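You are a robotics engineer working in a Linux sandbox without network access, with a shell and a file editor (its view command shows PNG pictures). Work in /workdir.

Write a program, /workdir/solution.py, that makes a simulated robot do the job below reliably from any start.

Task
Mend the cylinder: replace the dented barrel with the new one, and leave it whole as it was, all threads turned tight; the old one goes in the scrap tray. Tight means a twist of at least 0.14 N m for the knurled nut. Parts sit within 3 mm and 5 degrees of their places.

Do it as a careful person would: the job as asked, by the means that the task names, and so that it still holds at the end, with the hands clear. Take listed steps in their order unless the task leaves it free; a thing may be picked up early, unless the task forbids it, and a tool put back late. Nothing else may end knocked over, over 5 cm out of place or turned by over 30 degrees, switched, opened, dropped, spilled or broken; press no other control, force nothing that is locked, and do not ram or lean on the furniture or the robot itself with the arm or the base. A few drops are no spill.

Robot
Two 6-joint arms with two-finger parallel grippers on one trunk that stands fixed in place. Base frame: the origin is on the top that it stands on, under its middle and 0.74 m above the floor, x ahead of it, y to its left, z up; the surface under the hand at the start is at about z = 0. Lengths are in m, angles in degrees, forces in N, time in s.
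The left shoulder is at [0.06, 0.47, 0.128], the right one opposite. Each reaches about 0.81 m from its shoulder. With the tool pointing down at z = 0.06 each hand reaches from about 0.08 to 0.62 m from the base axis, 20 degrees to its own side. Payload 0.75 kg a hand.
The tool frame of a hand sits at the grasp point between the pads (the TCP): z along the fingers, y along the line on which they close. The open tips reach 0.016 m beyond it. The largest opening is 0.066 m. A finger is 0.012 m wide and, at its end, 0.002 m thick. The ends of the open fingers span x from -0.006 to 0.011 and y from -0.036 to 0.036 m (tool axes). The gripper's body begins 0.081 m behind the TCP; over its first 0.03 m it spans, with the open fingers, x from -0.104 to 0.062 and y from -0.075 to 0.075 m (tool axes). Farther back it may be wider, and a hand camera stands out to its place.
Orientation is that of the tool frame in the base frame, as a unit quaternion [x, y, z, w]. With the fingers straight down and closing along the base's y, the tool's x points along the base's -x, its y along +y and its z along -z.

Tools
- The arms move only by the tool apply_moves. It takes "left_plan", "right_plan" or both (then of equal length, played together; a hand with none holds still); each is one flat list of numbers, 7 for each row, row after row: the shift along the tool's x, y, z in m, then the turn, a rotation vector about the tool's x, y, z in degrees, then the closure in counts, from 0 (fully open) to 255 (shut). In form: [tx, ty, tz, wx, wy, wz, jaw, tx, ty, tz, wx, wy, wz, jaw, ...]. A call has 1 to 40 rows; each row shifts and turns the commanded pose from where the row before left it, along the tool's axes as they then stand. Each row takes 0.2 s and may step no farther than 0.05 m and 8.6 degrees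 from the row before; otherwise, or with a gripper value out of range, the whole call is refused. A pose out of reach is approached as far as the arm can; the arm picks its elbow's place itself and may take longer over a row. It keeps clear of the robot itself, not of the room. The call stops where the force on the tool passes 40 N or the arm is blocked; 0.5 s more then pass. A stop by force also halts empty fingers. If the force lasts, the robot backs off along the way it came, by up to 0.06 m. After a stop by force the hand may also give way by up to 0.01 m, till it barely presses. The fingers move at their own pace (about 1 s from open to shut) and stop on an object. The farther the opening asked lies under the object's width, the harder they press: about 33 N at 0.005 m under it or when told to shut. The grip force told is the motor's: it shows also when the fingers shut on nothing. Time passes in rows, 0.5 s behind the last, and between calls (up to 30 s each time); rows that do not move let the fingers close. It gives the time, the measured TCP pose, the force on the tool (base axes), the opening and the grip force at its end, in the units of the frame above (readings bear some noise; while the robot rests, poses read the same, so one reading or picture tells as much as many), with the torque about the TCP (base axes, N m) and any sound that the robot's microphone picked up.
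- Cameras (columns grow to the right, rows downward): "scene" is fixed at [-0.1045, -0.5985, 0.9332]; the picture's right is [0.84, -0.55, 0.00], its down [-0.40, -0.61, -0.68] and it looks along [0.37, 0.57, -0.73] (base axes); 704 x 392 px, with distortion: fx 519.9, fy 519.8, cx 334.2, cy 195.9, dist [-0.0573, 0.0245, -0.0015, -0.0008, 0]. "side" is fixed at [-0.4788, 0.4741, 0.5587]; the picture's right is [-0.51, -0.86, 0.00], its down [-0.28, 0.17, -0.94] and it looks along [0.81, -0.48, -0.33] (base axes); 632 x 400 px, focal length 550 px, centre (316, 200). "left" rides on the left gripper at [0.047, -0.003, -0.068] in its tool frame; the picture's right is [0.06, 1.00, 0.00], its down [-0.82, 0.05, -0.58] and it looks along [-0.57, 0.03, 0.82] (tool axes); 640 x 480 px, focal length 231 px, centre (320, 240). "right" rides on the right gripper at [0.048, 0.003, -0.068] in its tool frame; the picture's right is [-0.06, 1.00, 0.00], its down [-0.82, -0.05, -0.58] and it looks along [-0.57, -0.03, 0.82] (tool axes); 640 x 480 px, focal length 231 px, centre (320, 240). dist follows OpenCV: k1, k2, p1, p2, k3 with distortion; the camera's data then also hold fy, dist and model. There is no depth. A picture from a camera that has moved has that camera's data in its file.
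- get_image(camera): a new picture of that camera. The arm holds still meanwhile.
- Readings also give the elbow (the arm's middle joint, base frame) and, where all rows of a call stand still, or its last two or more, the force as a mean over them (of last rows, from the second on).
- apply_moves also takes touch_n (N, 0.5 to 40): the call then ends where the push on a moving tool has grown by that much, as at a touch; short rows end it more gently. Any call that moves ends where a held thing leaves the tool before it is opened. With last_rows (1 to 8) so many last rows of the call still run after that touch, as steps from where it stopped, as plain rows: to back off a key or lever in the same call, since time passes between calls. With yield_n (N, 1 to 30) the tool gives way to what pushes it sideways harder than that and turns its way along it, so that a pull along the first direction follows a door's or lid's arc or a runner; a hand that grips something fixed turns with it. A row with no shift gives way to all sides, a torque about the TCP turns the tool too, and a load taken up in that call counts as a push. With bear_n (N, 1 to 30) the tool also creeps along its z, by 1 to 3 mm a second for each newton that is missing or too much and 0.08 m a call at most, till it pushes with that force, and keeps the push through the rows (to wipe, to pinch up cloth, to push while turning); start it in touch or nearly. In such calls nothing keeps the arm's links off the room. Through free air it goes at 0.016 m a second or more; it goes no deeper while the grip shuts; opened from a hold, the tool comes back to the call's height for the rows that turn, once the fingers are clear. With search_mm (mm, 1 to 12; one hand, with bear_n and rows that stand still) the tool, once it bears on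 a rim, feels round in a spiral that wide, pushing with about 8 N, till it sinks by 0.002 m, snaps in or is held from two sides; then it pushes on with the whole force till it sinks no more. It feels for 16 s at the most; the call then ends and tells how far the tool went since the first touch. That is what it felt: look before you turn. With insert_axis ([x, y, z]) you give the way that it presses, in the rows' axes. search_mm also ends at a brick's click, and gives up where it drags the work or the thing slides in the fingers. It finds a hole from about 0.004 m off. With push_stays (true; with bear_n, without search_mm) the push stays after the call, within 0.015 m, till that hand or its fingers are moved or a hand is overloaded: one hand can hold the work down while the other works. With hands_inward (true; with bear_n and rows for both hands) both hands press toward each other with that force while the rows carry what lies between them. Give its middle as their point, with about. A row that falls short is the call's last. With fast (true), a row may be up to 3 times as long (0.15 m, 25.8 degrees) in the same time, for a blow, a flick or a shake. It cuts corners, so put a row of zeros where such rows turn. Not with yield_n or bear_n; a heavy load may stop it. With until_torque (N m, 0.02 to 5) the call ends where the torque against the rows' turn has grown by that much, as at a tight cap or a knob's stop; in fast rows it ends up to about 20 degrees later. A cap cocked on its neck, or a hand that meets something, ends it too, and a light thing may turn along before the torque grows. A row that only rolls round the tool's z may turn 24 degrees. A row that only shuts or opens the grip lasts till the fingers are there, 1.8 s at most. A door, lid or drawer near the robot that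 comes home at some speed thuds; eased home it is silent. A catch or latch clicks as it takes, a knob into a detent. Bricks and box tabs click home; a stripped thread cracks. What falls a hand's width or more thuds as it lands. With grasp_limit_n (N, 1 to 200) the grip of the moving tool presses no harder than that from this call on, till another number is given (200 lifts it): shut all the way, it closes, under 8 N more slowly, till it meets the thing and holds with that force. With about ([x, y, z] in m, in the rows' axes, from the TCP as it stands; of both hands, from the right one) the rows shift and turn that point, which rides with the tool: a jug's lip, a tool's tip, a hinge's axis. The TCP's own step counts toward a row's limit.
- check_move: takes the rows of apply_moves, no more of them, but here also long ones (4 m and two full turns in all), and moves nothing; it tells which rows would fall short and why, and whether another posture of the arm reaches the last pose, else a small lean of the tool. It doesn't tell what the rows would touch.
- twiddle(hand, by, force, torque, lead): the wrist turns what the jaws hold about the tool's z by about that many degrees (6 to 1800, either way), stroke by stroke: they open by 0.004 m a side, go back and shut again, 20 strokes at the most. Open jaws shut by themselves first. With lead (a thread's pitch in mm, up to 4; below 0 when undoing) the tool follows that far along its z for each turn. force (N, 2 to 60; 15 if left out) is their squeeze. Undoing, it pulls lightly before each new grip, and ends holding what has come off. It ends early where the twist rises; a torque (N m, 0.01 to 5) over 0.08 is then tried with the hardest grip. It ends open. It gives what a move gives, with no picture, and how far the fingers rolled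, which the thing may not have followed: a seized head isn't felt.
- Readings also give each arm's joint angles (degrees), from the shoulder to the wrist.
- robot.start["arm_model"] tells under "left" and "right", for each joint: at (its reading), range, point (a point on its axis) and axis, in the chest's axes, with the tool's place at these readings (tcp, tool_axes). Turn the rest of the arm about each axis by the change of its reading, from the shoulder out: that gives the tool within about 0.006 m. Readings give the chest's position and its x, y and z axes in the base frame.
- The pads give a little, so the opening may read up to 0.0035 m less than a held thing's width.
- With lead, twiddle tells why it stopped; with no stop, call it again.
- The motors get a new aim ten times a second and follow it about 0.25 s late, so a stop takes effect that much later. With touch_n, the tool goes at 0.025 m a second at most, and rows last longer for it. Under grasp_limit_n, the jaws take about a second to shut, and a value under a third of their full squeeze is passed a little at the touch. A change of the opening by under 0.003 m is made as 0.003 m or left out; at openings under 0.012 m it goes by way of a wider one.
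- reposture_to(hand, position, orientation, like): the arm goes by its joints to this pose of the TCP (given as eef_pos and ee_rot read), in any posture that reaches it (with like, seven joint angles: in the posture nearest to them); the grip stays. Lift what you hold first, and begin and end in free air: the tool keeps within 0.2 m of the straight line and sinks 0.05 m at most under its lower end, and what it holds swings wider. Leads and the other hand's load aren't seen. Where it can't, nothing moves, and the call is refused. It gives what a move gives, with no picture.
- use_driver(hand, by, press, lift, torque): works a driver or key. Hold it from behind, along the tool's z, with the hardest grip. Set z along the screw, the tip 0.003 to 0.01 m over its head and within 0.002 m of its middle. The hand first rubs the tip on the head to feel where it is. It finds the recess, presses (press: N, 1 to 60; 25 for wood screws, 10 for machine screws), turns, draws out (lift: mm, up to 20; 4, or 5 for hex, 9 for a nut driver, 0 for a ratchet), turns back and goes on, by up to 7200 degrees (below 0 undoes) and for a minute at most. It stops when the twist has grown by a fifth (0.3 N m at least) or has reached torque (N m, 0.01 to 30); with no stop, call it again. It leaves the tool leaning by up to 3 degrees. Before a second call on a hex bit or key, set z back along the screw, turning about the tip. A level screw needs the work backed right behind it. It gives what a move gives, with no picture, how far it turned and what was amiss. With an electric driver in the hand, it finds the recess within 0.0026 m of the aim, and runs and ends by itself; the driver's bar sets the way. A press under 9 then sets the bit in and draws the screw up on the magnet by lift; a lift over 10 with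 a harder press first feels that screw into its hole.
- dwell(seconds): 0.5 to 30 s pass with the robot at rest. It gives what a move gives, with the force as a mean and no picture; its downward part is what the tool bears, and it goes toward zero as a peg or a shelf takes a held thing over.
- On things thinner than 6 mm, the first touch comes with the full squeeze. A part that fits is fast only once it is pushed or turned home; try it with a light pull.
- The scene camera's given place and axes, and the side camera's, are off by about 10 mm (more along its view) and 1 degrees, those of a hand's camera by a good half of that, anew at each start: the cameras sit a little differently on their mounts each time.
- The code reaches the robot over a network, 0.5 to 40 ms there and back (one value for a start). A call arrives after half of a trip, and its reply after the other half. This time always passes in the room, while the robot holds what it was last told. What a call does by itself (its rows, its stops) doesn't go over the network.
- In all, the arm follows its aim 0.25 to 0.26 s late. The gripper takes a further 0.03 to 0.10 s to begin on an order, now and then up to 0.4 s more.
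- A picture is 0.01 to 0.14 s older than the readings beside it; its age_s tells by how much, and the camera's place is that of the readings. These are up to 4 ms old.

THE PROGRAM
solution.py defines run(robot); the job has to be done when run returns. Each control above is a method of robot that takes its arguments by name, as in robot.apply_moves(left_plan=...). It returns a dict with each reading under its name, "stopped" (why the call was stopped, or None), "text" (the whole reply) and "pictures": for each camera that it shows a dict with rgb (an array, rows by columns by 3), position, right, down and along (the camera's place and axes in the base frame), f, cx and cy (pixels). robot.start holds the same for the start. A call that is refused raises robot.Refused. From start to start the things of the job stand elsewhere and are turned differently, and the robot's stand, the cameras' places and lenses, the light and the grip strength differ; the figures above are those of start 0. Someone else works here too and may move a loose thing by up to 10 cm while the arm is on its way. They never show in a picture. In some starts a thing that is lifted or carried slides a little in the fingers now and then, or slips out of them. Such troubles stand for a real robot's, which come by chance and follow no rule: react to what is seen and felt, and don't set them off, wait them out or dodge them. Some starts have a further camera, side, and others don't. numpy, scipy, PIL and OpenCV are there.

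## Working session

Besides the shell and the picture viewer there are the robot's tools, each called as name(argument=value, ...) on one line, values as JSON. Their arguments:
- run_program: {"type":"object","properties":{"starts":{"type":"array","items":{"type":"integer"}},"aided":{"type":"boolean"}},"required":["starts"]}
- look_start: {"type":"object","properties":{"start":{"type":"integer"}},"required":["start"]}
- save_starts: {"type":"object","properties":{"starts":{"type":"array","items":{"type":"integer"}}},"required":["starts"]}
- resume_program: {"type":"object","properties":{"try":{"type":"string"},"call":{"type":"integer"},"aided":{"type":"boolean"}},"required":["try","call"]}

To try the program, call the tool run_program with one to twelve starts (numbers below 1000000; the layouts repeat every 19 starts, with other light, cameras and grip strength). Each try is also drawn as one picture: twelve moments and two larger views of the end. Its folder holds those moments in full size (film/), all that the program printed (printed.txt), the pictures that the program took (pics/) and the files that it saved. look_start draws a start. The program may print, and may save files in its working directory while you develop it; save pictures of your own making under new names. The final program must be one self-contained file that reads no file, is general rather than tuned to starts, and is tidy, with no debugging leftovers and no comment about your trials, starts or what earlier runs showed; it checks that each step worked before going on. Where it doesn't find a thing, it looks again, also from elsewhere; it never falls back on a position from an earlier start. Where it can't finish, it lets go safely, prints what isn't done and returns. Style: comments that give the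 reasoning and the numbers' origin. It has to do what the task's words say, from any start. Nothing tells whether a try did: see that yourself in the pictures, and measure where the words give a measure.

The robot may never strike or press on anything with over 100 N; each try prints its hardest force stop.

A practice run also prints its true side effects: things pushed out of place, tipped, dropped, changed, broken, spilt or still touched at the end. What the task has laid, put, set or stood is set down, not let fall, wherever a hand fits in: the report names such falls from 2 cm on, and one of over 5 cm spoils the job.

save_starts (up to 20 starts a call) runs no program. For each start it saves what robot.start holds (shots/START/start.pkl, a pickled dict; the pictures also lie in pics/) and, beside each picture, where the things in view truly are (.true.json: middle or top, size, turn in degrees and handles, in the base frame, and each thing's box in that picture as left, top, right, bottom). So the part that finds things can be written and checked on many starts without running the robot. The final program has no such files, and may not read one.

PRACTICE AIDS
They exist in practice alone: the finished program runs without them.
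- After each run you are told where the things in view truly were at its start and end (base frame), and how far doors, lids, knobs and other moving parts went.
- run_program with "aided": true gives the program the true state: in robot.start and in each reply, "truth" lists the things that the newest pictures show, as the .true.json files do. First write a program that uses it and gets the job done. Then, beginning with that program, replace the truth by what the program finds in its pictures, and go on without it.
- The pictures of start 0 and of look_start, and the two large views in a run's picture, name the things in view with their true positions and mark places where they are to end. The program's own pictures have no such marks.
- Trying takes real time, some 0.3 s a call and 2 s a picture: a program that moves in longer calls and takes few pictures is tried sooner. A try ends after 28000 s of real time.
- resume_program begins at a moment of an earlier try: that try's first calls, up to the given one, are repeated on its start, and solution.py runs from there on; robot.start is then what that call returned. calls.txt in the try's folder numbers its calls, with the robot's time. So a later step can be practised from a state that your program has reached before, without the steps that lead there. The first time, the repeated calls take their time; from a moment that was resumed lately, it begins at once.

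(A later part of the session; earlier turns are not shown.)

```bash
cd /workdir && cat src/p7_job.py
```

```text
# ---------------------------------------------------------------- the job

ASIDE, SCRAP, SEAT, AGAIN = "to one side", "into the scrap tray", "onto the cylinder", "tightened once more"
# Where each hand looks over its half of the bench from: x, y to its own side, and its turn. HIGH clears the leaflet.
LOOKOUTS, PARKING, HIGH = [(0.21, 0.07, 0), (0.19, 0.15, 150), (0.14, 0.24, -20), (0.28, 0.3, -45), (0.3, 0.14, 0)], (0.3, 0.47, 0), 0.32
SWING = 168                           # a stroke goes this far either way, of the wrist's 175 degrees
STROKE = 2 * SWING / 360 * MM         # how far one stroke moves a nut
HOVER = 4 * MM                        # how far over its guide a part is lined up
TIGHT = 0.14                          # N m, as asked; one reading of it scatters by 0.025
IDLE = 0.08                           # N m: what the wrist's friction reads while it turns a loose nut


def upright(x, y, z, yaw):
    return shift(x, y, z) @ spin(yaw) @ FLIP


class Job:
    def __init__(self, robot):
        self.hands = [Hand(robot, name) for name in ("right", "left")]   # the hand last used comes first
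        self.bench, self.placed, self.parked = None, set(), set()
        self.steps, self.begun = [], False

    # -- getting about

    def fly_over(self, hand, T):
        """Up and across, each as a move of its own, so that the trailing arm cuts no corner."""
        tools = Planner(self.bench).route(hand, T)
        rise = tools[0][2, 3] - hand.tool[2, 3]
        if rise > 4 * MM:
            # A tilted hand may have to give up some of its tilt on the way up, so its reach is not checked.
            hand.go_through([shift(z=z) @ hand.tool for z in np.linspace(0, rise, 1 + math.ceil(rise / 0.025))[1:]])
        # Only up here is there always room to set the fingers for the next grasp.
        if not hand.part and hand.jaw != hand.ajar:
            hand.set_jaw(hand.ajar)
        hand.go_through(tools[1:])
        return tools[-1][2, 3] - T[2, 3]

    def travel(self, hand, T):
        if abs(self.fly_over(hand, T)) > 4 * MM:
            hand.go(T)

    def go_high(self, hand, x, y, yaw):
        T = hand.base @ upright(x, y * hand.side, HIGH, yaw * hand.side)
        if hand.tool[2, 3] > HIGH - 0.025 or self.bench is None:
            hand.go(T, 0.035)
        else:
            self.travel(hand, T)

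    def park(self, hand):
        if hand not in self.parked:
            self.go_high(hand, *PARKING)
            self.parked.add(hand)

    def use(self, hand):
        """Only one hand is over the work at a time."""
        self.hands.sort(key=lambda other: other is not hand)
        self.park(self.hands[1])
        self.parked.discard(hand)

    # -- looking

    def look(self, hand):
        """A new view. It also brings up to date where the hand is, and how a held part sits in the fingers."""
        pic = hand.picture()
        if hand.part:
            self.check_hold(hand, pic)
        if hand in self.placed:
            hand.locate(pic, self.bench.landmarks(), View(hand, pic).hiding)
        else:
            self.place_hand(hand, pic)
        return View(hand, pic)

    def place_hand(self, hand, pic):
        """Tie a hand to the cylinder for the first time. The first hand to see it fixes where it stands on the map."""
        score, seen = recognise(View(hand, pic))
        if score < 0.68:
            return
        if self.bench is None:
            self.bench = Bench(shift(*move(seen, [0, 0, NUT_SEAT * MM])[:2]) @ spin(heading(seen)))
        if abs(wrap(heading(seen) - heading(self.bench.stand))) > 90:
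            seen = seen @ spin(180)
        hand.correct(pic, self.bench.landmarks(), [], seen @ inv(self.bench.stand))
        self.placed.add(hand)

    def check_hold(self, hand, pic):
        """A held part can slide along the pads and pitch between them, but hardly move in any other way."""
        part = hand.part
        if not hand.grips:
            raise Trouble(f"the {part.name} has slipped out of the fingers")
        spread = spread_of([2, 0.5, 2], [0.5, 2, 0.5])
        best = fit_thing(pic, hand.mount, part.shape, hand.hold, spread, pivot=np.eye(4))
        if best[0] < 0.85:
            slides = np.arange(-12, 12.1, 1.2) * MM
            holds = grid_of(slides, [0], slides, [0], np.arange(-20, 21, 2), [0]) @ hand.hold
            points, ways = visible_edges(pic, inv(hand.hold) @ hand.mount, [(part.shape, np.eye(4))])
            for hold in holds[np.argsort(-scan(pic, hand.mount, points[::2], ways[::2], holds))[:3]]:
                score, hold = fit_thing(pic, hand.mount, part.shape, hold, spread, pivot=np.eye(4))
                best = max(best, (score - 0.03, hold), key=first)
        hand.hold_score = best[0]  #dev
        hand.sees_hold = best[0] > 0.5
        if hand.sees_hold:
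            hand.hold = best[1]

    def survey(self, hands):
        """Views from all lookouts of these hands; the trays and the map are brought up to date."""
        views = []
        for hand in list(hands):
            self.use(hand)
            own = []
            for lookout in 2 * LOOKOUTS:
                if len(own) < len(LOOKOUTS):
                    self.go_high(hand, *lookout)
                    view = self.look(hand)
                    own += [view] * (hand in self.placed)
            if not own:
                raise Trouble(f"the {hand.name} camera does not find the cylinder")
            views += own
        self.bench.origin = twist(np.mean([untwist(hand.base) for hand in self.placed], axis=0))
        self.bench.scrap_tray.find(views)
        self.bench.parts_tray.find(views)
        self.bench.note(views)
        return views

    def confirm(self, part, view):
        """Make sure that a part shows where it was last seen; a nut may also be higher or lower on its thread."""
        guesses = [(T, 0) for T in [part.pose] + self.bench.seats(part, part.play)] if part.mounted else [(part.pose, 12)]
        score, T = max((self.bench.sight(view, part, *guess) for guess in guesses), key=first)
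        part.score = score  #dev
        # An empty place scores 0.2 or so; a find that the fingers have not borne out yet has to do better than a known one.
        if score < (0.6 if part.sought else 0.45):
            raise Missing(part, view)
        part.seen_at(T)

    def hunt(self, part, views=()):
        """Find a part that is not where it was: with the hand at work and, unless that leaves no doubt, also with the other."""
        views = list(views)
        for hand, needed in zip(list(self.hands), (SURE, LIKELY)):
            views += self.survey([hand])
            T = self.bench.search(views, part, needed)
            if T is not None:
                part.seen_at(T)
                part.sought.append(part.middle)
                return self.inspect(part)
        part.laid = None
        raise Trouble(f"the {part.name} is nowhere to be seen")

    def inspect(self, part):
        """Only a close look tells for sure where a part is and which way up."""
        ways = self.takings(part)
        if ways:
            hand, turn, grasp = ways[0][1:]
            self.hover(hand, part, turn, grasp)
        else:
            hand, _, tools = Planner(self.bench, part).rolling(self.hands)
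            self.use(hand)
            hand.grasp = None
            self.fly_over(hand, tools[0])
        view = self.look(hand)
        T = self.bench.search([view], part, 0.6, near=True)
        if T is None:
            raise Missing(part, view)
        part.seen_at(T)
        if ways:
            part.tried.pop()

    # -- taking and putting

    def takings(self, part):
        return Planner(self.bench, part).takings(self.hands, part.pose, part.mounted)

    def hover(self, hand, part, turn, grasp):
        """Go to where the part would be lifted to. Returns that height over the grasp, and the one at which the fingers just clear it."""
        self.use(hand)
        tool = part.pose @ spin(turn) @ grasp.pose
        hand.grasp, hand.axis, part.turn = grasp, tool[:3, 2], turn
        part.tried.append(tool[:3, 0])
        over = part.span(part.pose)[1] - tool[2, 3] + TIP + 7 * MM
        height = max(part.way_out(part.pose), over)
        self.travel(hand, shift(z=height) @ tool)
        return height, over

    def reach_for(self, hand, part, turn, grasp):
        """Bring the open fingers round a part, looking at it on the way down."""
        planned, inside = part.pose, spin(turn) @ grasp.pose
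        height, over = self.hover(hand, part, turn, grasp)
        while True:
            view = self.look(hand)
            self.confirm(part, view)
            off = norm(part.pose[:3, 3] - planned[:3, 3])
            if off > 15 * MM or off > 3 * MM and Planner(self.bench, part).costs(hand, part.pose, part.mounted, grasp)[turn // 3] == math.inf:
                raise Missing(part, view)
            if height < over + 10 * MM:
                break
            height = over
            hand.go(shift(z=height) @ part.pose @ inside, 0.012)
        # Fingers that close aslant have to come down in their own plane to pass the part.
        tool = part.pose @ inside
        slope = (UP - tool[2, 1] * tool[:3, 1]) / (1 - tool[2, 1] ** 2)
        hand.settle(pose(height * slope) @ tool, 1.2 * MM, 4 * MM, 1.5)
        if hand.feel_to(tool, 6 * MM, slope) > 4 * MM:
            raise Trouble(f"the fingers touched something on their way to the {part.name}")
        hand.settle(tool, 0.7 * MM)

    def draw(self, hand, part, start):
        """Grip a part. If it is on the rods, returns whether it follows a light pull."""
        hand.set_jaw(SHUT)
        if not hand.grips:
            raise Trouble(f"the fingers did not close on the {part.name}")
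        return not part.mounted or hand.feel_to(shift(z=12 * MM) @ start, 4 * MM) < 6 * MM

    def take(self, hand, part, turn, grasp):
        self.reach_for(hand, part, turn, grasp)
        inside, on_thread = spin(turn) @ grasp.pose, part.mounted and part.play
        # A nut that only rests on its rod can bind if it is turned back, so one that looks loose is pulled first.
        free = not (on_thread and part.rise < part.play - 1.5 * MM) and self.draw(hand, part, part.pose @ inside)
        if on_thread and not free:
            self.unscrew(hand, part)
            free = self.draw(hand, part, part.pose @ inside)
        if not free:
            raise Trouble(f"the {part.name} does not come off")
        hand.part, hand.hold, self.bench.lifted = part, inv(grasp.pose), part
        part.tried, part.sought = [], []
        hand.go(shift(z=part.way_out(part.pose)) @ part.pose @ inside, 0.006 if part.mounted else 0.012)
        self.look(hand)

    def goals(self, part, where, hands):
        if where == SEAT:
            return [part.seat]
        if where == SCRAP:
            return [self.bench.on_floor(part, self.bench.scrap_tray.pose)]
        # On the arm's own side of the cylinder, and far enough from it for the gripper's body to turn.
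        towards = (hands[0].shoulder - self.bench.stand[:3, 3]) * [1, 1, 0]
        return Planner(self.bench, part).spots(hands, self.bench.stand[:3, 3] + 0.17 * towards / norm(towards), 30, 0.02, part.play)

    def put(self, hand, where, stop=None):
        """Carry the held part to its place (or to a stop on the way there), lower it till it touches, and let go."""
        part, bench = hand.part, self.bench
        for _ in range(3):
            goals = stop or self.goals(part, where, [hand])
            # The hand makes up for a part's slide in the fingers, except in a quarter turn, which leaves it no room for that.
            grasp = hand.grasp if tip_of(part.pose) else Grasp(inv(hand.hold), hand.grasp.width, hand.grasp.opening)
            planner = Planner(bench, part)
            goal = planner.placing(hand, grasp, part.turn, goals)[1]
            # A part that sits deep in the fingers leaves their tips no room; they may then touch down just before it.
            goal = planner.placing(hand, hand.grasp, part.turn, goals)[1] if goal is None else goal
            if goal is None:
                break
            if tip_of(part.pose):
                goal = bench.on_floor(part, goal @ grasp.pose @ hand.hold)
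            mounted = goals[0] is part.seat
            if mounted and not hand.sees_hold:
                raise Trouble(f"the {part.name} has turned too far in the fingers")
            self.travel(hand, shift(z=part.way_out(goal)) @ goal @ inv(hand.hold))
            if self.still_there(hand, goal) and (self.fit_on(hand, goal) if mounted else self.set_down(hand, goal)):
                return self.let_go(hand)
        raise Trouble(f"the {part.name} does not go {where}")

    def still_there(self, hand, goal):
        """Look, and if the goal is in a tray that has been moved, find that tray again."""
        view = self.look(hand)
        if all(tray.confirm(view) for tray in self.bench.trays() if tray.covers(goal)):
            return True
        self.survey([hand])
        return False

    def thread_on(self, hand, goal, level, within):
        """Line the held part up by eye just over a guide that ends at this level, and lower it 4 mm onto that."""
        crossing = shift(z=level - goal[2, 3]) @ goal
        hand.feel_to(shift(z=HOVER) @ crossing @ inv(hand.hold), 10 * MM)
        for _ in range(4):
            self.look(hand)
            before = hand.q
            if hand.settle(hand.raised(crossing @ inv(hand.hold), HOVER), within, 1.5 * MM, 1.0, hand.hold) and norm(hand.q - before) < 0.02:
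                break
        middle = hand.middle
        for depth in (4.5 * MM, 6 * MM):
            hand.dip(hand.held[2, 3] - level + depth)
            if hand.held[2, 3] < level - 2.5 * MM:
                return True
        hand.middle = middle
        return False

    def fit_on(self, hand, goal):
        """Each part has to find the rods' tips and, if it is a barrel, then the piston."""
        part = hand.part
        levels = [level * MM for level in (ROD_TOP, PISTON_TOP) if level * MM > goal[2, 3]]
        if not all(self.thread_on(hand, goal, level, (0.35 if part.play else 0.6) * MM) for level in levels):
            return False
        return part.play or hand.feel_to(shift(z=-1 * MM) @ goal @ inv(hand.hold), 5 * MM) < 3 * MM

    def set_down(self, hand, goal):
        hand.go(shift(z=15 * MM) @ goal @ inv(hand.hold), 0.006)
        if not self.still_there(hand, goal):
            return False
        # If the part does not get down, something is in the way that the map knows nothing of; the place is then left alone.
        self.bench.awkward.append(goal)
        hand.settle(shift(z=15 * MM) @ goal @ inv(hand.hold), 1.5 * MM, 4 * MM, 1.0, hand.hold)
        if hand.feel_to(shift(z=-1.5 * MM) @ goal @ inv(hand.hold), 2.5 * MM) >= 6 * MM:
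            return False
        self.bench.awkward.pop()
        return True

    def let_go(self, hand):
        part = hand.part
        part.seen_at(hand.held @ spin(-part.turn))
        part.laid = tip_of(part.pose)
        hand.part = self.bench.lifted = None
        self.back_off(hand, part)

    def back_off(self, hand, part):
        """Open the fingers, rise till they are over the part, and see how it stands."""
        hand.set_jaw(hand.ajar)
        hand.go(shift(z=part.span(part.pose)[1] - hand.tool[2, 3] + TIP + 10 * MM) @ hand.tool, 0.008)
        self.confirm(part, self.look(hand))

    def roll_out(self, part):
        """Feel for a lying part's back with the shut fingertips, and roll it away from what is in the hand's way."""
        hand, grasp, tools = Planner(self.bench, part).rolling(self.hands)
        self.use(hand)
        hand.grasp = grasp
        self.travel(hand, shift(z=0.06) @ tools[0])
        self.look(hand)
        hand.go(shift(z=12 * MM) @ tools[0], 0.008)
        hand.settle(shift(z=12 * MM) @ tools[0], 1.2 * MM, 4 * MM, 1.5)
        if hand.feel_to(shift(z=-2 * MM) @ tools[0], 2.5 * MM) < 8 * MM:
            # The joints' friction may swallow a light press, so each further try goes deeper.
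            depth = np.clip(2 * len(part.sought), 2, 6) * MM
            hand.go_through(shift(z=hand.tool[2, 3] - tools[0, 2, 3] - depth) @ tools)
        hand.go(shift(z=0.04) @ hand.tool, 0.008)
        hand.grasp = None

    def arrived(self, part, where):
        if where == SEAT:
            return part.mounted and part.rise < part.play + 3 * MM
        if where == SCRAP:
            return self.bench.scrap_tray.covers(pose(part.middle), part.radius - 5 * MM) and part.span(part.pose)[0] < 10 * MM
        return part.pose[2, 2] > 0.999 and part.span(part.pose)[0] < 10 * MM

    def bring(self, part, where):
        """Move a part, in several legs if need be."""
        for _ in range(8):
            if self.arrived(part, where):
                if part.laid is not None or part.mounted and part.play or not self.takings(part):
                    return
                # A part that has only fallen there may be in the way later on, so it is taken up and set down properly.
                part.laid = tip_of(part.pose)
            ways = self.takings(part)
            if not ways:
                self.roll_out(part)
                self.hunt(part)
                continue
            goals = self.goals(part, where, self.hands[:1] if part.play else self.hands)
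            hand, turn, grasp, leg = Planner(self.bench, part).transfer(self.hands, ways, goals)
            self.take(hand, part, turn, grasp)
            self.put(hand, where, None if leg is goals else leg)
        raise Trouble(f"the {part.name} does not stay where it is put")

    # -- the nuts

    def regrip(self, hand, nut, rise, roll):
        """Swing the opened fingers back round the nut, and centre them on it again."""
        hand.roll_to(roll, hand.ajar)
        axes = hand.tool[:3, :3]
        hand.settle(pose(move(nut.seat, (rise + nut.grip) * UP), rot(np.cross(axes[:, 2], hand.axis)) @ axes), 0.9 * MM, 2 * MM, 1.0)

    def unscrew(self, hand, nut):
        """Ends with the fingers as they came, and the nut resting loose on its rod. A turn too many does no harm."""
        roll = hand.roll
        for rise in np.arange(nut.rise - 1.5 * MM if nut.rise > 2 * MM else 0, nut.play + 0.45 * MM, STROKE):
            self.regrip(hand, nut, min(rise + STROKE / 2, nut.play), SWING)
            hand.roll_to(-SWING, SHUT)
            nut.pose = nut.seat @ shift(z=min(rise + STROKE, nut.play))
        self.regrip(hand, nut, nut.play, roll)

    def screw_down(self, hand, nut):
        """Quick strokes while the nut is well off its seat, then slow ones, which a rise in torque ends in time."""
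        for rise in min(nut.rise, nut.play) - STROKE * np.arange(10):
            self.regrip(hand, nut, max(rise - STROKE / 2, 0), -SWING)
            quick = rise > 1.8 * STROKE
            if hand.roll_to(SWING, SHUT, 23.9 if quick else 9, until_torque=0.12 if quick else 0.08):
                # The stop has left the arm's aim in doubt, and a grip that is off centre would pull sideways.
                hand.set_jaw(hand.ajar)
                hand.anchor()
                if self.tighten(hand, nut, max(rise - STROKE / 2, 0)):
                    return
        raise Trouble(f"{nut.name} does not come tight")

    def tighten(self, hand, nut, rise):
        """Once the nut bears, each step of 3 degrees adds about 0.02 N m, so the thread gets little more than it needs."""
        self.regrip(hand, nut, rise, -20)
        hand.set_jaw(SHUT)
        twists, place = [0.0] * 8, hand.tool[:3, 3]
        # Pads that slip on the knurl walk off the nut.
        while hand.roll < SWING - 6 and hand.grips and norm(hand.tool[:3, 3] - place) < 3 * MM:
            hand.roll_to(hand.roll + (3 if np.mean(twists[-3:]) > 0.02 else 6), SHUT)
            twists.append(hand.torque - IDLE)
            nut.torques = twists[8:] + [norm(hand.tool[:3, 3] - place) * 100]  #dev
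            # A weak grip slips a little sooner; a long run of readings then makes up for the smaller margin.
            if np.mean(twists[-3:]) > TIGHT + 0.045 or np.mean(twists[-8:]) > TIGHT + 0.015:
                return hand.grips
        return False

    def fasten(self, nut, again):
        self.bring(nut, SEAT)
        ways = self.takings(nut)
        if not ways:
            raise Trouble(f"no hand reaches {nut.name}")
        hand, turn, grasp = ways[0][1:]
        self.reach_for(hand, nut, turn, grasp)
        if not (again and self.tighten(hand, nut, 0)):
            self.screw_down(hand, nut)
        nut.pose = nut.seat
        self.back_off(hand, nut)
        if not nut.seated:
            self.inspect(nut)
        if not nut.seated:
            self.bring(nut, ASIDE)
            raise Trouble(f"{nut.name} jammed before it was down")

    # -- the whole

    def recover(self):
        """Set down what the hand still holds, or else draw the fingers up out of the work."""
        hand = self.hands[0]
        if hand.part and hand.grips:
            try:
                return self.put(hand, ASIDE, [hand.part.pose] if tip_of(hand.part.pose) else None)
            except Trouble:
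                if hand.part and hand.grips:
                    raise
        lost, hand.part, self.bench.lifted = hand.part, None, None
        hand.set_jaw(hand.ajar)
        if hand.tool[2, 3] < 0.21:
            hand.go(shift(z=0.02) @ hand.tool, 0.008)
        if lost:
            lost.pose, lost.mounted, lost.laid = None, False, None
            # A barrel may have landed on either end, so the old one's red band is no longer to be relied on.
            lost.shape = NEW_BARREL if lost.tube else lost.shape

    def persist(self, part, where):
        """Try a step till it works, finding the part anew after each mishap."""
        views = [] if part.pose is None else None
        for _ in range(12):
            try:
                if views is not None:
                    self.recover()
                    self.hunt(part, views)
                return self.fasten(part, where == AGAIN) if part.play and where != ASIDE else self.bring(part, where)
            except MISHAPS as trouble:
                print(f"{trouble}; looking again")
                views = getattr(trouble, "views", [])
        raise Trouble(f"gave up on the {part.name}")

    def get_bearings(self):
        for hand in self.hands:
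            hand.picture()
            hand.anchor()
        for _ in range(2):
            views = self.survey(self.hands)
            T = self.bench.search(views, self.bench.new, LIKELY, tips=[0])
            if T is not None and self.bench.scrap_tray.pose is not None:
                self.bench.new.seen_at(T)
                self.hands.sort(key=lambda hand: norm(hand.shoulder - self.bench.stand[:3, 3]))
                return
        raise Trouble("the new barrel or the scrap tray is nowhere to be seen")

    def review(self):
        """Of all that the job has moved, only the dented barrel is still loose, so it may have been moved since."""
        old = self.bench.old
        hand = min(self.hands, key=lambda hand: norm(hand.shoulder - old.middle))
        score, T = max((self.bench.sight(view, old, old.pose, 12) for view in self.survey([hand])), key=first)
        old.pose = T if score > 0.6 else None
        self.persist(old, SCRAP)

    def mend(self):
        if self.bench is None:  #dev
            self.begin()  #dev
        while self.steps:
            self.persist(*self.steps[0])
            self.steps.pop(0)
        self.review()
        for hand in self.hands:
            self.park(hand)

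    def begin(self):
        self.get_bearings()
        bench = self.bench
        self.steps = [(part, ASIDE) for part in bench.nuts + [bench.cover]] + [(bench.old, SCRAP)]
        self.steps += [(part, SEAT) for part in [bench.new, bench.cover] + bench.nuts]
        # The later nuts press the cover down and so take some load off the earlier ones.
        self.steps += [(nut, AGAIN) for nut in bench.nuts]
        self.begun = True

    def give_up(self):
        """Leave the hands empty and clear of the work. A part that can be taken nowhere is lowered where it is."""
        if self.bench is None:
            return
        hand = self.hands[0]
        with suppress(*MISHAPS):
            self.recover()
        if hand.part:
            with suppress(*MISHAPS):
                hand.feel_to(shift(z=-hand.part.span(hand.held)[0]) @ hand.tool, 3.5 * MM)
            with suppress(*MISHAPS):
                self.let_go(hand)
        for hand in self.hands:
            with suppress(*MISHAPS):
                self.park(hand)


def run(robot):
    job = Job(robot)
    try:
        job.begin()
        job.mend()
        print("The new barrel is in, all four nuts are tight, and the dented barrel is in the scrap tray.")
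    except MISHAPS as trouble:
        job.give_up()
        left = "; ".join(f"{part.name} {where}" for part, where in job.steps)
        print(f"Cannot finish: {trouble}. Not done: {left or ('the last check' if job.begun else 'all of the job')}.")
```

```bash
cd /workdir && cat src/p4_bench.py src/p5_things.py
```

```text
# ---------------------------------------------------------------- the bench as a map

CELL = 0.005
CELLS = np.stack(np.meshgrid(np.arange(-0.25, 0.75, CELL), np.arange(-0.75, 0.75, CELL), indexing="ij"), -1)


def cell_of(points):
    index = np.rint((np.asarray(points)[..., :2] - CELLS[0, 0]) / CELL).astype(int)
    return tuple(np.moveaxis(np.clip(index, 0, np.array(CELLS.shape[:2]) - 1), -1, 0))


def footprint(T, half_x, half_y):
    """Each cell's distance from a rectangle; negative inside it."""
    beyond = abs((CELLS - T[:2, 3]) @ spin(heading(T))[:2, :2]) - (half_x, half_y)
    return np.linalg.norm(np.maximum(beyond, 0), axis=2) + np.minimum(beyond.max(2), 0)


def grow(grid, radius):
    size = 2 * round(radius / CELL) + 1
    return cv2.dilate(grid.astype(np.float32), cv2.getStructuringElement(cv2.MORPH_ELLIPSE, (size, size)))


def tint(colours):
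    """Colour without brightness, as a complex number: its angle is the hue and its size the saturation."""
    r, g, b = np.moveaxis(np.log(colours + 4), -1, 0)
    return r - (g + b) / 2 + 0.866j * (g - b)


def wood_tint(pic):
    """Most of what lies above the fingers in a hand's picture is bench."""
    tints = tint(pic.image[:pic.height * 2 // 5:2, ::2]).ravel()
    warm = tints[(abs(tints) > 0.15) & (abs(np.angle(tints) - 0.63) < 0.35)]
    return complex(np.median(warm.real), np.median(warm.imag))


def hues(colours, wood):
    """Which colours are wood, paint or metal. They are judged against the wood, as the cameras differ in saturation."""
    ratio = tint(colours) / wood
    strength, hue, lit = abs(ratio), np.degrees(np.angle(ratio)), colours.max(-1) > 40

    def near(angle, width):
        return lit & (abs(wrap(hue - angle)) < width)

    # Brass is a little yellower and much deeper than the wood; where it glares it is paler but yellower still.
    brass = near(24, 21) & (strength > 0.55) & (strength + hue / 18 > 1.7)
    return {"wood": (abs(ratio - 1.12) < 0.45) & (colours[..., 1] > 55) & ~brass, "brass": brass,
            "red": near(-36, 16) & (strength > 1.2), "blue": near(185, 35) & (strength > 0.5)}


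class View:
    """A hand's picture with the camera's pose, and what the hand holds in front of it."""

    def __init__(self, hand, pic):
        self.pic, self.camera, self.wood = pic, hand.camera, hand.wood
        self.hiding = [(hand.part.shape, hand.held)] if hand.part else []

    def hues_at(self, points, hiding):
        local = move(inv(self.camera), points)
        pixels = self.pic.project(local)
        seen = self.pic.shows(pixels) & (local[..., 2] > 0.01)
        for shape, T in hiding:
            seen[seen] = ~shape.hides(move(inv(T), self.camera[:3, 3]), move(inv(T), points[seen]))
        return {"seen": seen, **{name: found & seen for name, found in hues(self.pic.colours(pixels), self.wood).items()}}

    def level(self, z):
        """The colours of the map's cells at this height. Slanting views are left out, as they err too much."""
        near = np.linalg.norm(CELLS - self.camera[:2, 3], axis=2) < 1.5 * self.camera[2, 3]
        found = self.hues_at(np.dstack([CELLS, np.full(CELLS.shape[:2], z)]), self.hiding)
        return {name: cells & near for name, cells in found.items()}


def find_patch(views, colour, z, outside):
    """Where a flat pattern covers most of this colour and least wood: the share of it in that colour, and its pose.

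    `outside(xy)` is the distance from the pattern in its own axes.
    """
    levels = [view.level(z) for view in views]
    wood, paint = (sum(level[name].astype(np.float32) for level in levels) for name in ("wood", colour))
    evidence = ((paint - wood) / np.maximum(paint + wood, 1)).astype(np.float32)
    span = np.arange(-24, 25) * CELL
    around, best = np.stack(np.meshgrid(span, span, indexing="ij"), -1), (0.0, None)
    for yaw in range(-90, 90, 3):
        inside = np.clip(0.5 - outside(around @ spin(yaw)[:2, :2]) / CELL, 0, 1).astype(np.float32)
        score = cv2.filter2D(evidence, -1, inside / inside.sum(), borderType=cv2.BORDER_CONSTANT)
        if score.max() > best[0]:
            best = (float(score.max()), shift(*CELLS.reshape(-1, 2)[score.argmax()]) @ spin(yaw))
    return best


def outside_nuts(xy):
    return np.linalg.norm(abs(xy) - 23 * MM, axis=-1) - 10.8 * MM


def outside_tray(xy):
    return (abs(xy) - TRAY_HALF).max(-1)


def recognise(view):
    """Find the whole cylinder with a hand whose tilt is not yet known.

    The four brass heads give the top; a search through the tilts then lays the rest onto the picture.
    Returns the fit's quality and the cylinder's pose as this hand sees it.
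    """
    pic, camera, top = view.pic, view.camera, shift(z=(NUT_SEAT + 20) * MM)
    things = Bench(np.eye(4)).landmarks()
    share, heads = find_patch([view], "brass", top[2, 3], outside_nuts)
    best = (0.0, None)
    if share < 0.25:
        return best

    def fitted(T, low, spread):
        def edges_at(M):
            points, ways = visible_edges(pic, camera, moved(M @ T, things))
            high = move(inv(M @ T), points)[:, 2] > low
            return points[high], ways[high]

        return fit_pose(edges_at, pic, camera, T @ top, spread, [4, 3, 3, 2, 2, 1.5, 1.5, 1, 1, 0.8])[0] @ T

    for quarter in (0, 90):
        rough = fitted(heads @ spin(quarter), (NUT_SEAT - 1) * MM, spread_of(15, 4))
        points, ways = visible_edges(pic, inv(rough) @ camera, things)
        tilts = np.arange(-8, 8.1, 0.7)
        poses = rough @ top @ grid_of([0], [0], [-4 * MM, 0, 4 * MM], tilts, tilts, [-2, 0, 2]) @ inv(top)
        low = points[:, 2] < COVER_SEAT * MM
        if low.sum() > 30:
            for T in poses[np.argsort(-scan(pic, camera, points[low], ways[low], poses))[:8]]:
                T = fitted(T, -1, spread_of(10, 3))
                best = max(best, (support(pic, camera, moved(T, things))[0], T), key=first)
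    return best
# ---------------------------------------------------------------- what stands where

TALL = 70 * MM              # the tallest loose thing is a barrel
SURE, LIKELY = 0.72, 0.62   # shares of a part's edges that show: mostly over 0.75 for the part itself, under 0.6 by chance


class Grasp:
    """The tool's pose in a part's frame, the width held, how far the fingers open, and how little the grasp is liked."""

    def __init__(self, T, width, opening, price=0.0):
        self.pose, self.width, self.opening, self.price = T, width, opening, price
        self.by_wall = width < 10 * MM

    @property
    def tilt(self):
        """Degrees between the fingers and the way down the part's axis."""
        return math.degrees(math.acos(np.clip(-self.pose[2, 2], -1, 1)))


def tipped(degrees):
    """A turn of the hand about the line on which its fingers close."""
    return pose(axes=rot([0, math.radians(degrees), 0]))


class Part:
    """A loose part. Sizes in mm: `rings` are heights and radii that enclose it, `grip` is the TCP's height over its seating face."""

    def __init__(self, name, shape, seat, rings, width, grip, opening, square=False, tube=False, play=0):
        self.name, self.shape, self.seat, self.square, self.tube = name, shape, seat, square, tube
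        self.width, self.radius, self.grip, self.opening, self.play = np.array([width, rings[-1][1], grip, opening, play]) * MM
        self.hull = np.concatenate([Shape().circle(0, 0, z, radius, 4 if square else 32).points for z, radius in rings])
        self.centre, self.belly = [(ring[0] + rings[-1][0]) / 2 * MM * UP for ring in (rings[0], rings[-2])]
        # How it may come to rest: a tube is the same either way up, and a nut can also lean on its shank.
        self.tips = (0, 90) if self.tube else (0, 180, 90) if square else (0, 180, 90, 62)
        self.pose, self.mounted = seat, True
        self.turn = 0.0                    # how the hand is turned on it
        self.laid = 0                      # the tip at which it was last put down; None after a fall
        self.tried, self.sought = [], []   # since it was last held: the ways it was reached for, and the places it was thought to be

    def grasps(self, T, mounted):
        """From above, or tilted to reach farther or past the cylinder; a nut is turned with as little tilt as can be.

        A barrel that stands in a tight corner can be taken by its wall, which gives the hand 25 mm more room.
        A fallen part is taken by its middle, and so near the fingertips that these stay clear of the bench.
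        A nut on its side can also be taken by its ends, which gets it out of a corner but does not stand it up.
        """
        on_thread, tip = mounted and self.play, tip_of(T)
        if tip:
            for tilt in [sign * tilt for tilt in range(tip - 45, min(tip + 46, 181), 15) for sign in (1, -1)]:
                for back in (3, 10.5):
                    T = pose(self.centre) @ FLIP @ tipped(tilt) @ shift(-2.5 * MM, 0, -back * MM)
                    yield Grasp(T, self.width, self.opening, back / 10 + abs(abs(tilt) - tip) / 45)
            for side in (90, -90) if self.play and tip == 90 else ():
                T = pose(self.centre) @ FLIP @ tipped(90) @ spin(side) @ shift(-2.5 * MM, 0, -10.5 * MM)
                yield Grasp(T, 2 * self.centre[2], self.opening, 2.0)
            return
        for tilt in range(-12, 13) if on_thread else (0, 6, -6, 10, -10, 15, -15, 25, -25, 35, -35, 45, -45):
            yield Grasp(shift(z=self.grip) @ FLIP @ tipped(tilt), self.width, self.opening, abs(tilt) / (3 if on_thread else 12))
            for side in (-25, 25) if self.tube and abs(tilt) <= 15 else ():
                yield Grasp(shift(y=side * MM, z=71 * MM) @ FLIP @ tipped(tilt), 3.5 * MM, 16 * MM, 2 + abs(tilt) / 12)

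    @property
    def rise(self):
        return self.pose[2, 3] - self.seat[2, 3]

    @property
    def seated(self):
        return self.mounted and self.rise < 2 * MM

    @property
    def middle(self):
        return move(self.pose, self.centre)

    def span(self, T):
        """The heights of its lowest and highest points at T."""
        heights = move(T, self.hull)[:, 2]
        return heights.min(), heights.max()

    def way_out(self, T):
        """How far the part has to rise from T to be over any loose thing or, if it is up on the cylinder, over the rods."""
        low = self.span(T)[0]
        return max((ROD_TOP * MM if low > 50 * MM else TALL) - low, 0) + 15 * MM

    def seen_at(self, T):
        """Take a pose from a picture. On its seat only the height is in doubt, as the rods guide every part."""
        off = (inv(self.seat) @ T)[:3, 3]
        self.mounted = norm(off[:2]) < 4 * MM and off[2] > -3 * MM and T[2, 3] < (ROD_TOP - 1) * MM and T[2, 2] > 0.99
        if self.mounted and off[2] < self.play + 3 * MM:
            T = self.seat @ shift(z=max(off[2], 0))
        elif not 3 < lean(T) < 82:
            # Nearly upright or nearly level, it is rather the fit that leans than the part.
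            rest = T[:3, 2] * (UP if lean(T) < 45 else 1 - UP)
            T = about(move(T, self.centre), pose(axes=rot(np.cross(T[:3, 2], rest)))) @ T
        self.pose = T


class Tray:
    def __init__(self, colour, rim):
        self.colour, self.rim, self.floor, self.pose = colour, rim * MM, 4 * MM, None
        self.shape = Shape().outline(*(TRAY_HALF / MM - 1.5), rim, 24)

    def find(self, views):
        """Look for the tray by its colour, then lay its rim onto the picture that shows it best."""
        share, T = find_patch(views, self.colour, self.rim / 2, outside_tray)
        if share > 0.5:
            score, fitted = max((self.fit(view, T) for view in views), key=first)
            self.pose = fitted if score > 0.6 else T

    def fit(self, view, T):
        score, T = fit_thing(view.pic, view.camera, self.shape, T, spread_of([6, 6, 0.5], [0.1, 0.1, 4]), view.hiding)
        return score, shift(*T[:2, 3]) @ spin(heading(T))

    def confirm(self, view):
        """Whether the tray is still in its place: none of what shows of its floor may be wood."""
        level, inside = view.level(self.floor), footprint(self.pose, *TRAY_HALF) < -0.01
        paint, wood = level[self.colour][inside].sum(), level["wood"][inside].sum()
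        score, T = self.fit(view, self.pose)
        if wood > 0.1 * paint:
            return False
        if score > 0.6:
            self.pose = T
        return True

    def covers(self, T, margin=0.0):
        return outside_tray(move(inv(self.pose), T[:3, 3])[:2]) < -margin


class Bench:
    """The cylinder with its parts, the trays, and a map of what the hands must keep clear of."""

    def __init__(self, stand):
        self.stand, self.origin = stand, np.eye(4)
        self.old, self.new = [Part(name, shape, stand @ shift(z=BARREL_SEAT * MM), [(0, 26.1), (70, 26.1)], 52.2, 60, 63, tube=True)
                              for name, shape in (("dented barrel", OLD_BARREL), ("new barrel", NEW_BARREL))]
        self.new.pose, self.new.mounted = None, False
        self.cover = Part("end cover", COVER, stand @ shift(z=COVER_SEAT * MM), [(-5, 42.4), (22, 42.4)], 60, 15, 66, square=True)
        self.nuts = [Part(f"nut {k + 1}", NUT, stand @ shift(x * MM, y * MM, NUT_SEAT * MM), [(0, 6.5), (8, 10.85), (20, 10.85)],
                          21.7, 20.5, 31, play=THREAD) for k, (x, y) in enumerate(CORNERS)]
        self.parts = [self.old, self.new, self.cover] + self.nuts
        self.scrap_tray, self.parts_tray = Tray("red", 35), Tray("blue", 16)
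        self.bare = np.zeros(CELLS.shape[:2], bool)
        self.lifted = None
        self.awkward = []   # places where a part could not be set down

    def standing(self):
        return [part for part in self.parts if part.pose is not None and part is not self.lifted]

    def rivals(self, part):
        """The parts that this one cannot be lying on top of, so that what shows in their places is not it."""
        return [other for other in self.standing() if other is not part and (part.play or not other.play)]

    def trays(self):
        return [tray for tray in (self.scrap_tray, self.parts_tray) if tray.pose is not None]

    def landmarks(self):
        return [(STAND, self.stand)] + [(part.shape, part.seat) for part in self.standing() if part.seated]

    def can_take(self, part):
        """Whether the part's seat is there and not taken by another part."""
        barrels = [barrel for barrel in (self.old, self.new) if barrel.mounted and barrel is not part]
        return self.cover.mounted if part.play else bool(barrels) == (part is self.cover)

    def note(self, views):
        """Mark as bare the one big patch of wood; knots and specks of paint in it don't count, nor brown print beside it."""
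        levels = [view.level(0) for view in views]
        votes = sum(ndimage.binary_opening(ndimage.binary_closing(level["wood"]), np.ones((5, 5))).astype(int) for level in levels)
        # Near the cylinder one view is enough, as most are blocked by it. Elsewhere white card can pass for wood in one.
        needed = np.where(footprint(self.stand, 0, 0) < 0.13, 0, 0.4 * sum(level["seen"].astype(int) for level in levels))
        wood = self.bare | (votes > needed) | (footprint(self.stand, 0.05, 0.075) < 0.02)
        for tray in self.trays():
            wood |= footprint(tray.pose, *TRAY_HALF) < 0.02
        patches = ndimage.label(wood)[0]
        self.bare = ~ndimage.binary_opening(patches != patches[cell_of(self.stand[:3, 3])], np.ones((7, 7)), border_value=1)

    def unknown(self):
        """What was never seen bare is taken to rise as steeply and as high as the leaflet, the tallest thing about.

        That faces the robot within 20 degrees and keeps its height right up to its ends, so what lies ahead is drawn out sideways.
        """
        ahead = (~self.bare & (footprint(self.origin @ shift(x=0.55), 0.3, 0.45) < 0)).astype(np.uint8)
        bars = [cv2.line(np.zeros((61, 61), np.uint8), (0, 30 - k), (60, 30 + k), 1) for k in range(-10, 11, 5)]
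        depth = np.min([ndimage.distance_transform_edt(~self.bare | (cv2.dilate(ahead, bar) > 0)) for bar in bars], axis=0)
        return np.minimum(1.8 * CELL * depth, 0.275) * ~self.bare

    def skyline(self, without=None):
        """The height of what stands on each cell."""
        heights = self.unknown()
        mast = self.origin @ shift(x=-0.14)   # the mast leans back from the robot's middle
        blocks = [(footprint(self.stand, 0.05, 0.075) < 0, 0.013), (footprint(self.stand, 0.04, 0.043) < 0, 0.046),
                  (footprint(self.stand, 0.03, 0.03) < 0, BARREL_SEAT * MM), (footprint(self.stand, 0.026, 0.026) < 0, ROD_TOP * MM),
                  (footprint(self.stand, 0.046, 0.006) < 0, 0.064),   # the port, on one side or the other
                  (footprint(self.origin, 0, 0) < 0.05, 0.08), (footprint(mast, 0.12, 0) < 0.03, 0.6)]
        blocks += [(abs(footprint(tray.pose, *TRAY_HALF) + 0.002) < 0.004, tray.rim) for tray in self.trays()]
        for part in [part for part in self.standing() if part is not without]:
            radius = np.linalg.norm((move(part.pose, part.hull) - part.middle)[:, :2], axis=1).max()
            blocks.append((footprint(pose(part.middle), 0, 0) < radius, part.span(part.pose)[1]))
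        for cells, top in blocks:
            heights = np.maximum(heights, cells * top)
        return heights

    def floors(self):
        """The height at which a thing comes to rest on each cell: the bench, a tray, the base plate, or on top of the cylinder."""
        heights = 7.5 * MM * (footprint(self.stand, 0.05, 0.075) < 0)
        heights[footprint(self.stand, 0.03, 0.03) < 0] = (NUT_SEAT if self.cover.seated else ROD_TOP) * MM
        for tray in self.trays():
            heights[footprint(tray.pose, *TRAY_HALF) < 0] = tray.floor
        return heights

    def on_floor(self, part, T):
        """The part's pose when it has sunk from T onto whatever is under it."""
        return shift(z=self.floors()[cell_of(move(T, part.centre))] - part.span(T)[0]) @ T

    def likeness(self, view, part, T, hiding):
        """How far the colours at T bear the part out, as a factor and a bonus for its edges' score."""
        # From afar a nut has few edges, which print or a knot in the wood can mimic; its brass they cannot.
        if part.play:
            head = view.hues_at(move(T, SPOT + 16 * MM * UP), hiding)
            return min(1.0, 1.5 - np.mean(head["seen"] & ~head["brass"])), 0.0
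        if part.tube and tip_of(T) != 90:
            return 1.0, 0.0
        # A tray's rim can pass for a part on its side, but a true part's crest is never painted, except for the band's quarter.
        crest = move(T, BARREL_AXIS) + part.radius * UP if part.tube else SPOT + [*move(T, part.centre)[:2], part.span(T)[1]]
        crest = view.hues_at(crest, hiding)
        # The polished barrel mirrors the wood along its outline, which then hardly shows, but not along its crest.
        return min(1.0, 1.4 - np.mean(crest["red"] | crest["blue"])), part.tube * (0.12 - 0.2 * np.mean(crest["wood"]))

    def sight(self, view, part, T, around=0):
        """How well a view shows the part near T, and its pose there; None if it is hidden. It may be so many mm farther off."""
        others = [(STAND, self.stand)] + [(other.shape, other.pose) for other in self.standing() if other is not part] + view.hiding
        turns = part.square or tip_of(T) == 90

        def fitted(T, leaning=0.5):
            spread = spread_of([4, 4, 1.5 + leaning / 3], [leaning, leaning, 5 if turns else 0.01])
            score, T = fit_thing(view.pic, view.camera, part.shape, T, spread, others, pose(move(T, part.centre)))
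            factor, bonus = self.likeness(view, part, T, others)
            # The fit may have slid onto another part of the same kind.
            if any(norm(other.middle - move(T, part.centre)) < 15 * MM for other in self.rivals(part)):
                factor = 0.0
            return (score + bonus) * factor - leaning / 100, T

        def likeliest(T, motions):
            poses = about(move(T, part.centre), motions) @ T
            return list(poses[np.argsort(-scan(view.pic, view.camera, points, ways, poses))[:3]])

        points, ways = visible_edges(view.pic, inv(T) @ view.camera, [(part.shape, np.eye(4))], moved(inv(T), others))
        if len(points) < 20:
            return 0.0, None
        best = fitted(T)
        if around and best[0] < 0.8:
            shifts = np.arange(-around, around + 0.1, 1.0) * MM
            motions = grid_of(shifts, shifts, [0], [0], [0], range(-12, 13, 3) if turns else [0])
            best = max([best] + [fitted(T) for T in likeliest(T, motions)], key=first)
            guesses = [best[1]]
            if part.laid is None:
                # After a fall it may lie askew on a rim or on another part, and so be nearer to the camera than it seems.
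                towards, leans = view.camera[:3, 3] - move(best[1], part.centre), range(-24, 25, 6)
                motions = grid_of([-2 * MM, 0, 2 * MM], [-2 * MM, 0, 2 * MM], [0], leans, leans, [-5, 0, 5] if turns else [0])
                guesses += likeliest(best[1], np.concatenate([pose(towards / towards[2] * z * MM) @ motions for z in range(-4, 17, 4)]))
            best = max([best] + [fitted(T, 8) for T in guesses], key=first)
        return best

    def seats(self, part, rise):
        """The part's poses from its seat up the rods."""
        return [part.seat @ shift(z=z) for z in np.arange(0, rise + 1e-6, 3 * MM) if self.can_take(part)]

    def perches(self, part):
        """A barrel can also fall over one rod. It then stands on the block's corner, or on the piston, leaning as far as the rod lets it."""
        corners = [self.stand @ spin(yaw) for yaw in range(45, 360, 90) if part.tube and part.laid is None]
        return [corner @ shift(x * MM, 0, z * MM) @ tipped(tip) for corner in corners
                for x, z, tip in ((50, BARREL_SEAT, 0), (15, PISTON_TOP - 6, 31))]

    def leads(self, view, part, tip, near):
        """The places where a view most looks like the part's upper half when it rests tipped like this: anywhere, or near its last place."""
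        pic, eye, floors = view.pic, view.camera[:3, 3], self.floors()
        free = footprint(pose(part.middle), 0, 0) < 0.025 if near else grow(self.bare, 0.03) > 0
        free &= (footprint(self.stand, 0.04, 0.043) > part.width / 2 - 5 * MM) | (floors > TALL)
        for other in self.rivals(part):
            if other.play or not other.mounted:
                free &= footprint(pose(other.middle), 0, 0) > other.width / 2
        rest = spin(heading(part.seat)) @ tipped(tip) @ pose(-part.centre)
        points, ways = part.shape.edges(move(inv(rest), 0.3 * UP))
        upper = np.flatnonzero(move(rest, points)[:, 2] > 0)[::2]
        step = (5 if near else 10) * (2 if part.play else 1)
        yaws = range(0, 180 if part.tube else 360, step) if tip % 180 else range(-45, 45, step) if part.square else [0]
        pixels = np.stack(np.meshgrid(np.arange(0, pic.width, 3), np.arange(0, pic.height, 3)), -1).reshape(-1, 2)
        pixels = pixels[pic.shows(pixels)]
        if part.play:
            pixels = pixels[ndimage.maximum_filter(hues(pic.image, view.wood)["brass"], 11)[pixels[:, 1], pixels[:, 0]]]
        places, unknown = [], self.unknown()
        for floor in np.unique(floors):
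            middles = pic.on_level(view.camera, pixels, floor - part.span(rest)[0])
            # The leaflet shows pictures of the parts, so no sight line may pass through it.
            lines = np.linspace(eye, middles, 8)[3:-1]
            middles = middles[(lines[..., 2] > unknown[cell_of(lines)] - 0.03).all(0)]
            cells = cell_of(middles)
            places += list(middles[free[cells] & (floors[cells] == floor) & (np.linalg.norm(middles - eye, axis=1) < 1.7 * eye[2])])
        if not places:
            return
        places, turns = np.array(places), [spin(yaw) @ rest for yaw in yaws]
        shifts = np.tile(np.eye(4), (len(places), 1, 1))
        shifts[:, :3, 3] = places
        scores = np.array([scan(pic, view.camera, points[upper], ways[upper], shifts @ turn) for turn in turns])
        for _ in range(4):
            turn, best = np.unravel_index(scores.argmax(), scores.shape)
            scores[:, np.linalg.norm(places - places[best], axis=1) < (3 * MM if near else part.radius)] = 0
            yield self.sight(view, part, shifts[best] @ turns[turn], 3 if near else 1 if part.square else 0)[1]

    def search(self, views, part, least, tips=None, near=False):
        """Look for a part on the rods and all over the bench, or only near its last place.

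        Returns its likeliest pose among those on which the views agree at least this well.
        """
        best = (0.0, None)
        self.cands = []  #dev
        for tip in tips or part.tips:
            leads = [T for view in views for T in self.leads(view, part, tip, near)]
            if tip == 0:
                leads += self.seats(part, ROD_TOP * MM - part.seat[2, 3])
                leads += [self.sight(view, part, T, 12)[1] for T in ([part.pose] if near else self.perches(part)) for view in views]
            for T in [T for T in leads if T is not None]:
                fits = [(*self.sight(view, part, T), (0.35 / norm(T[:3, 3] - view.camera[:3, 3])) ** 2) for view in views]
                fits = [fit for fit in fits if fit[1] is not None]
                # Near views count for more, and half a far view's vote for chance keeps a single likeness from winning.
                score = np.average([fit[0] for fit in fits] + [0.5], weights=[fit[2] for fit in fits] + [0.5])
                if fits: self.cands.append((score, max(fits, key=first)[1], [f[0] for f in fits]))  #dev
                # Whoever moves a part leaves it the same way up.
                score -= 0.1 * (part.laid not in (None, tip_of(T)))
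                if score > least:
                    T = max(fits, key=first)[1]
                    misled = 0 if near else sum(norm(move(T, part.centre) - place) < 20 * MM for place in part.sought)
                    best = max(best, (score - 0.08 * min(misled, 3), T), key=first)
            if best[0] > SURE and not near:
                break
        self.score = best[0]  #dev
        return best[1]
```

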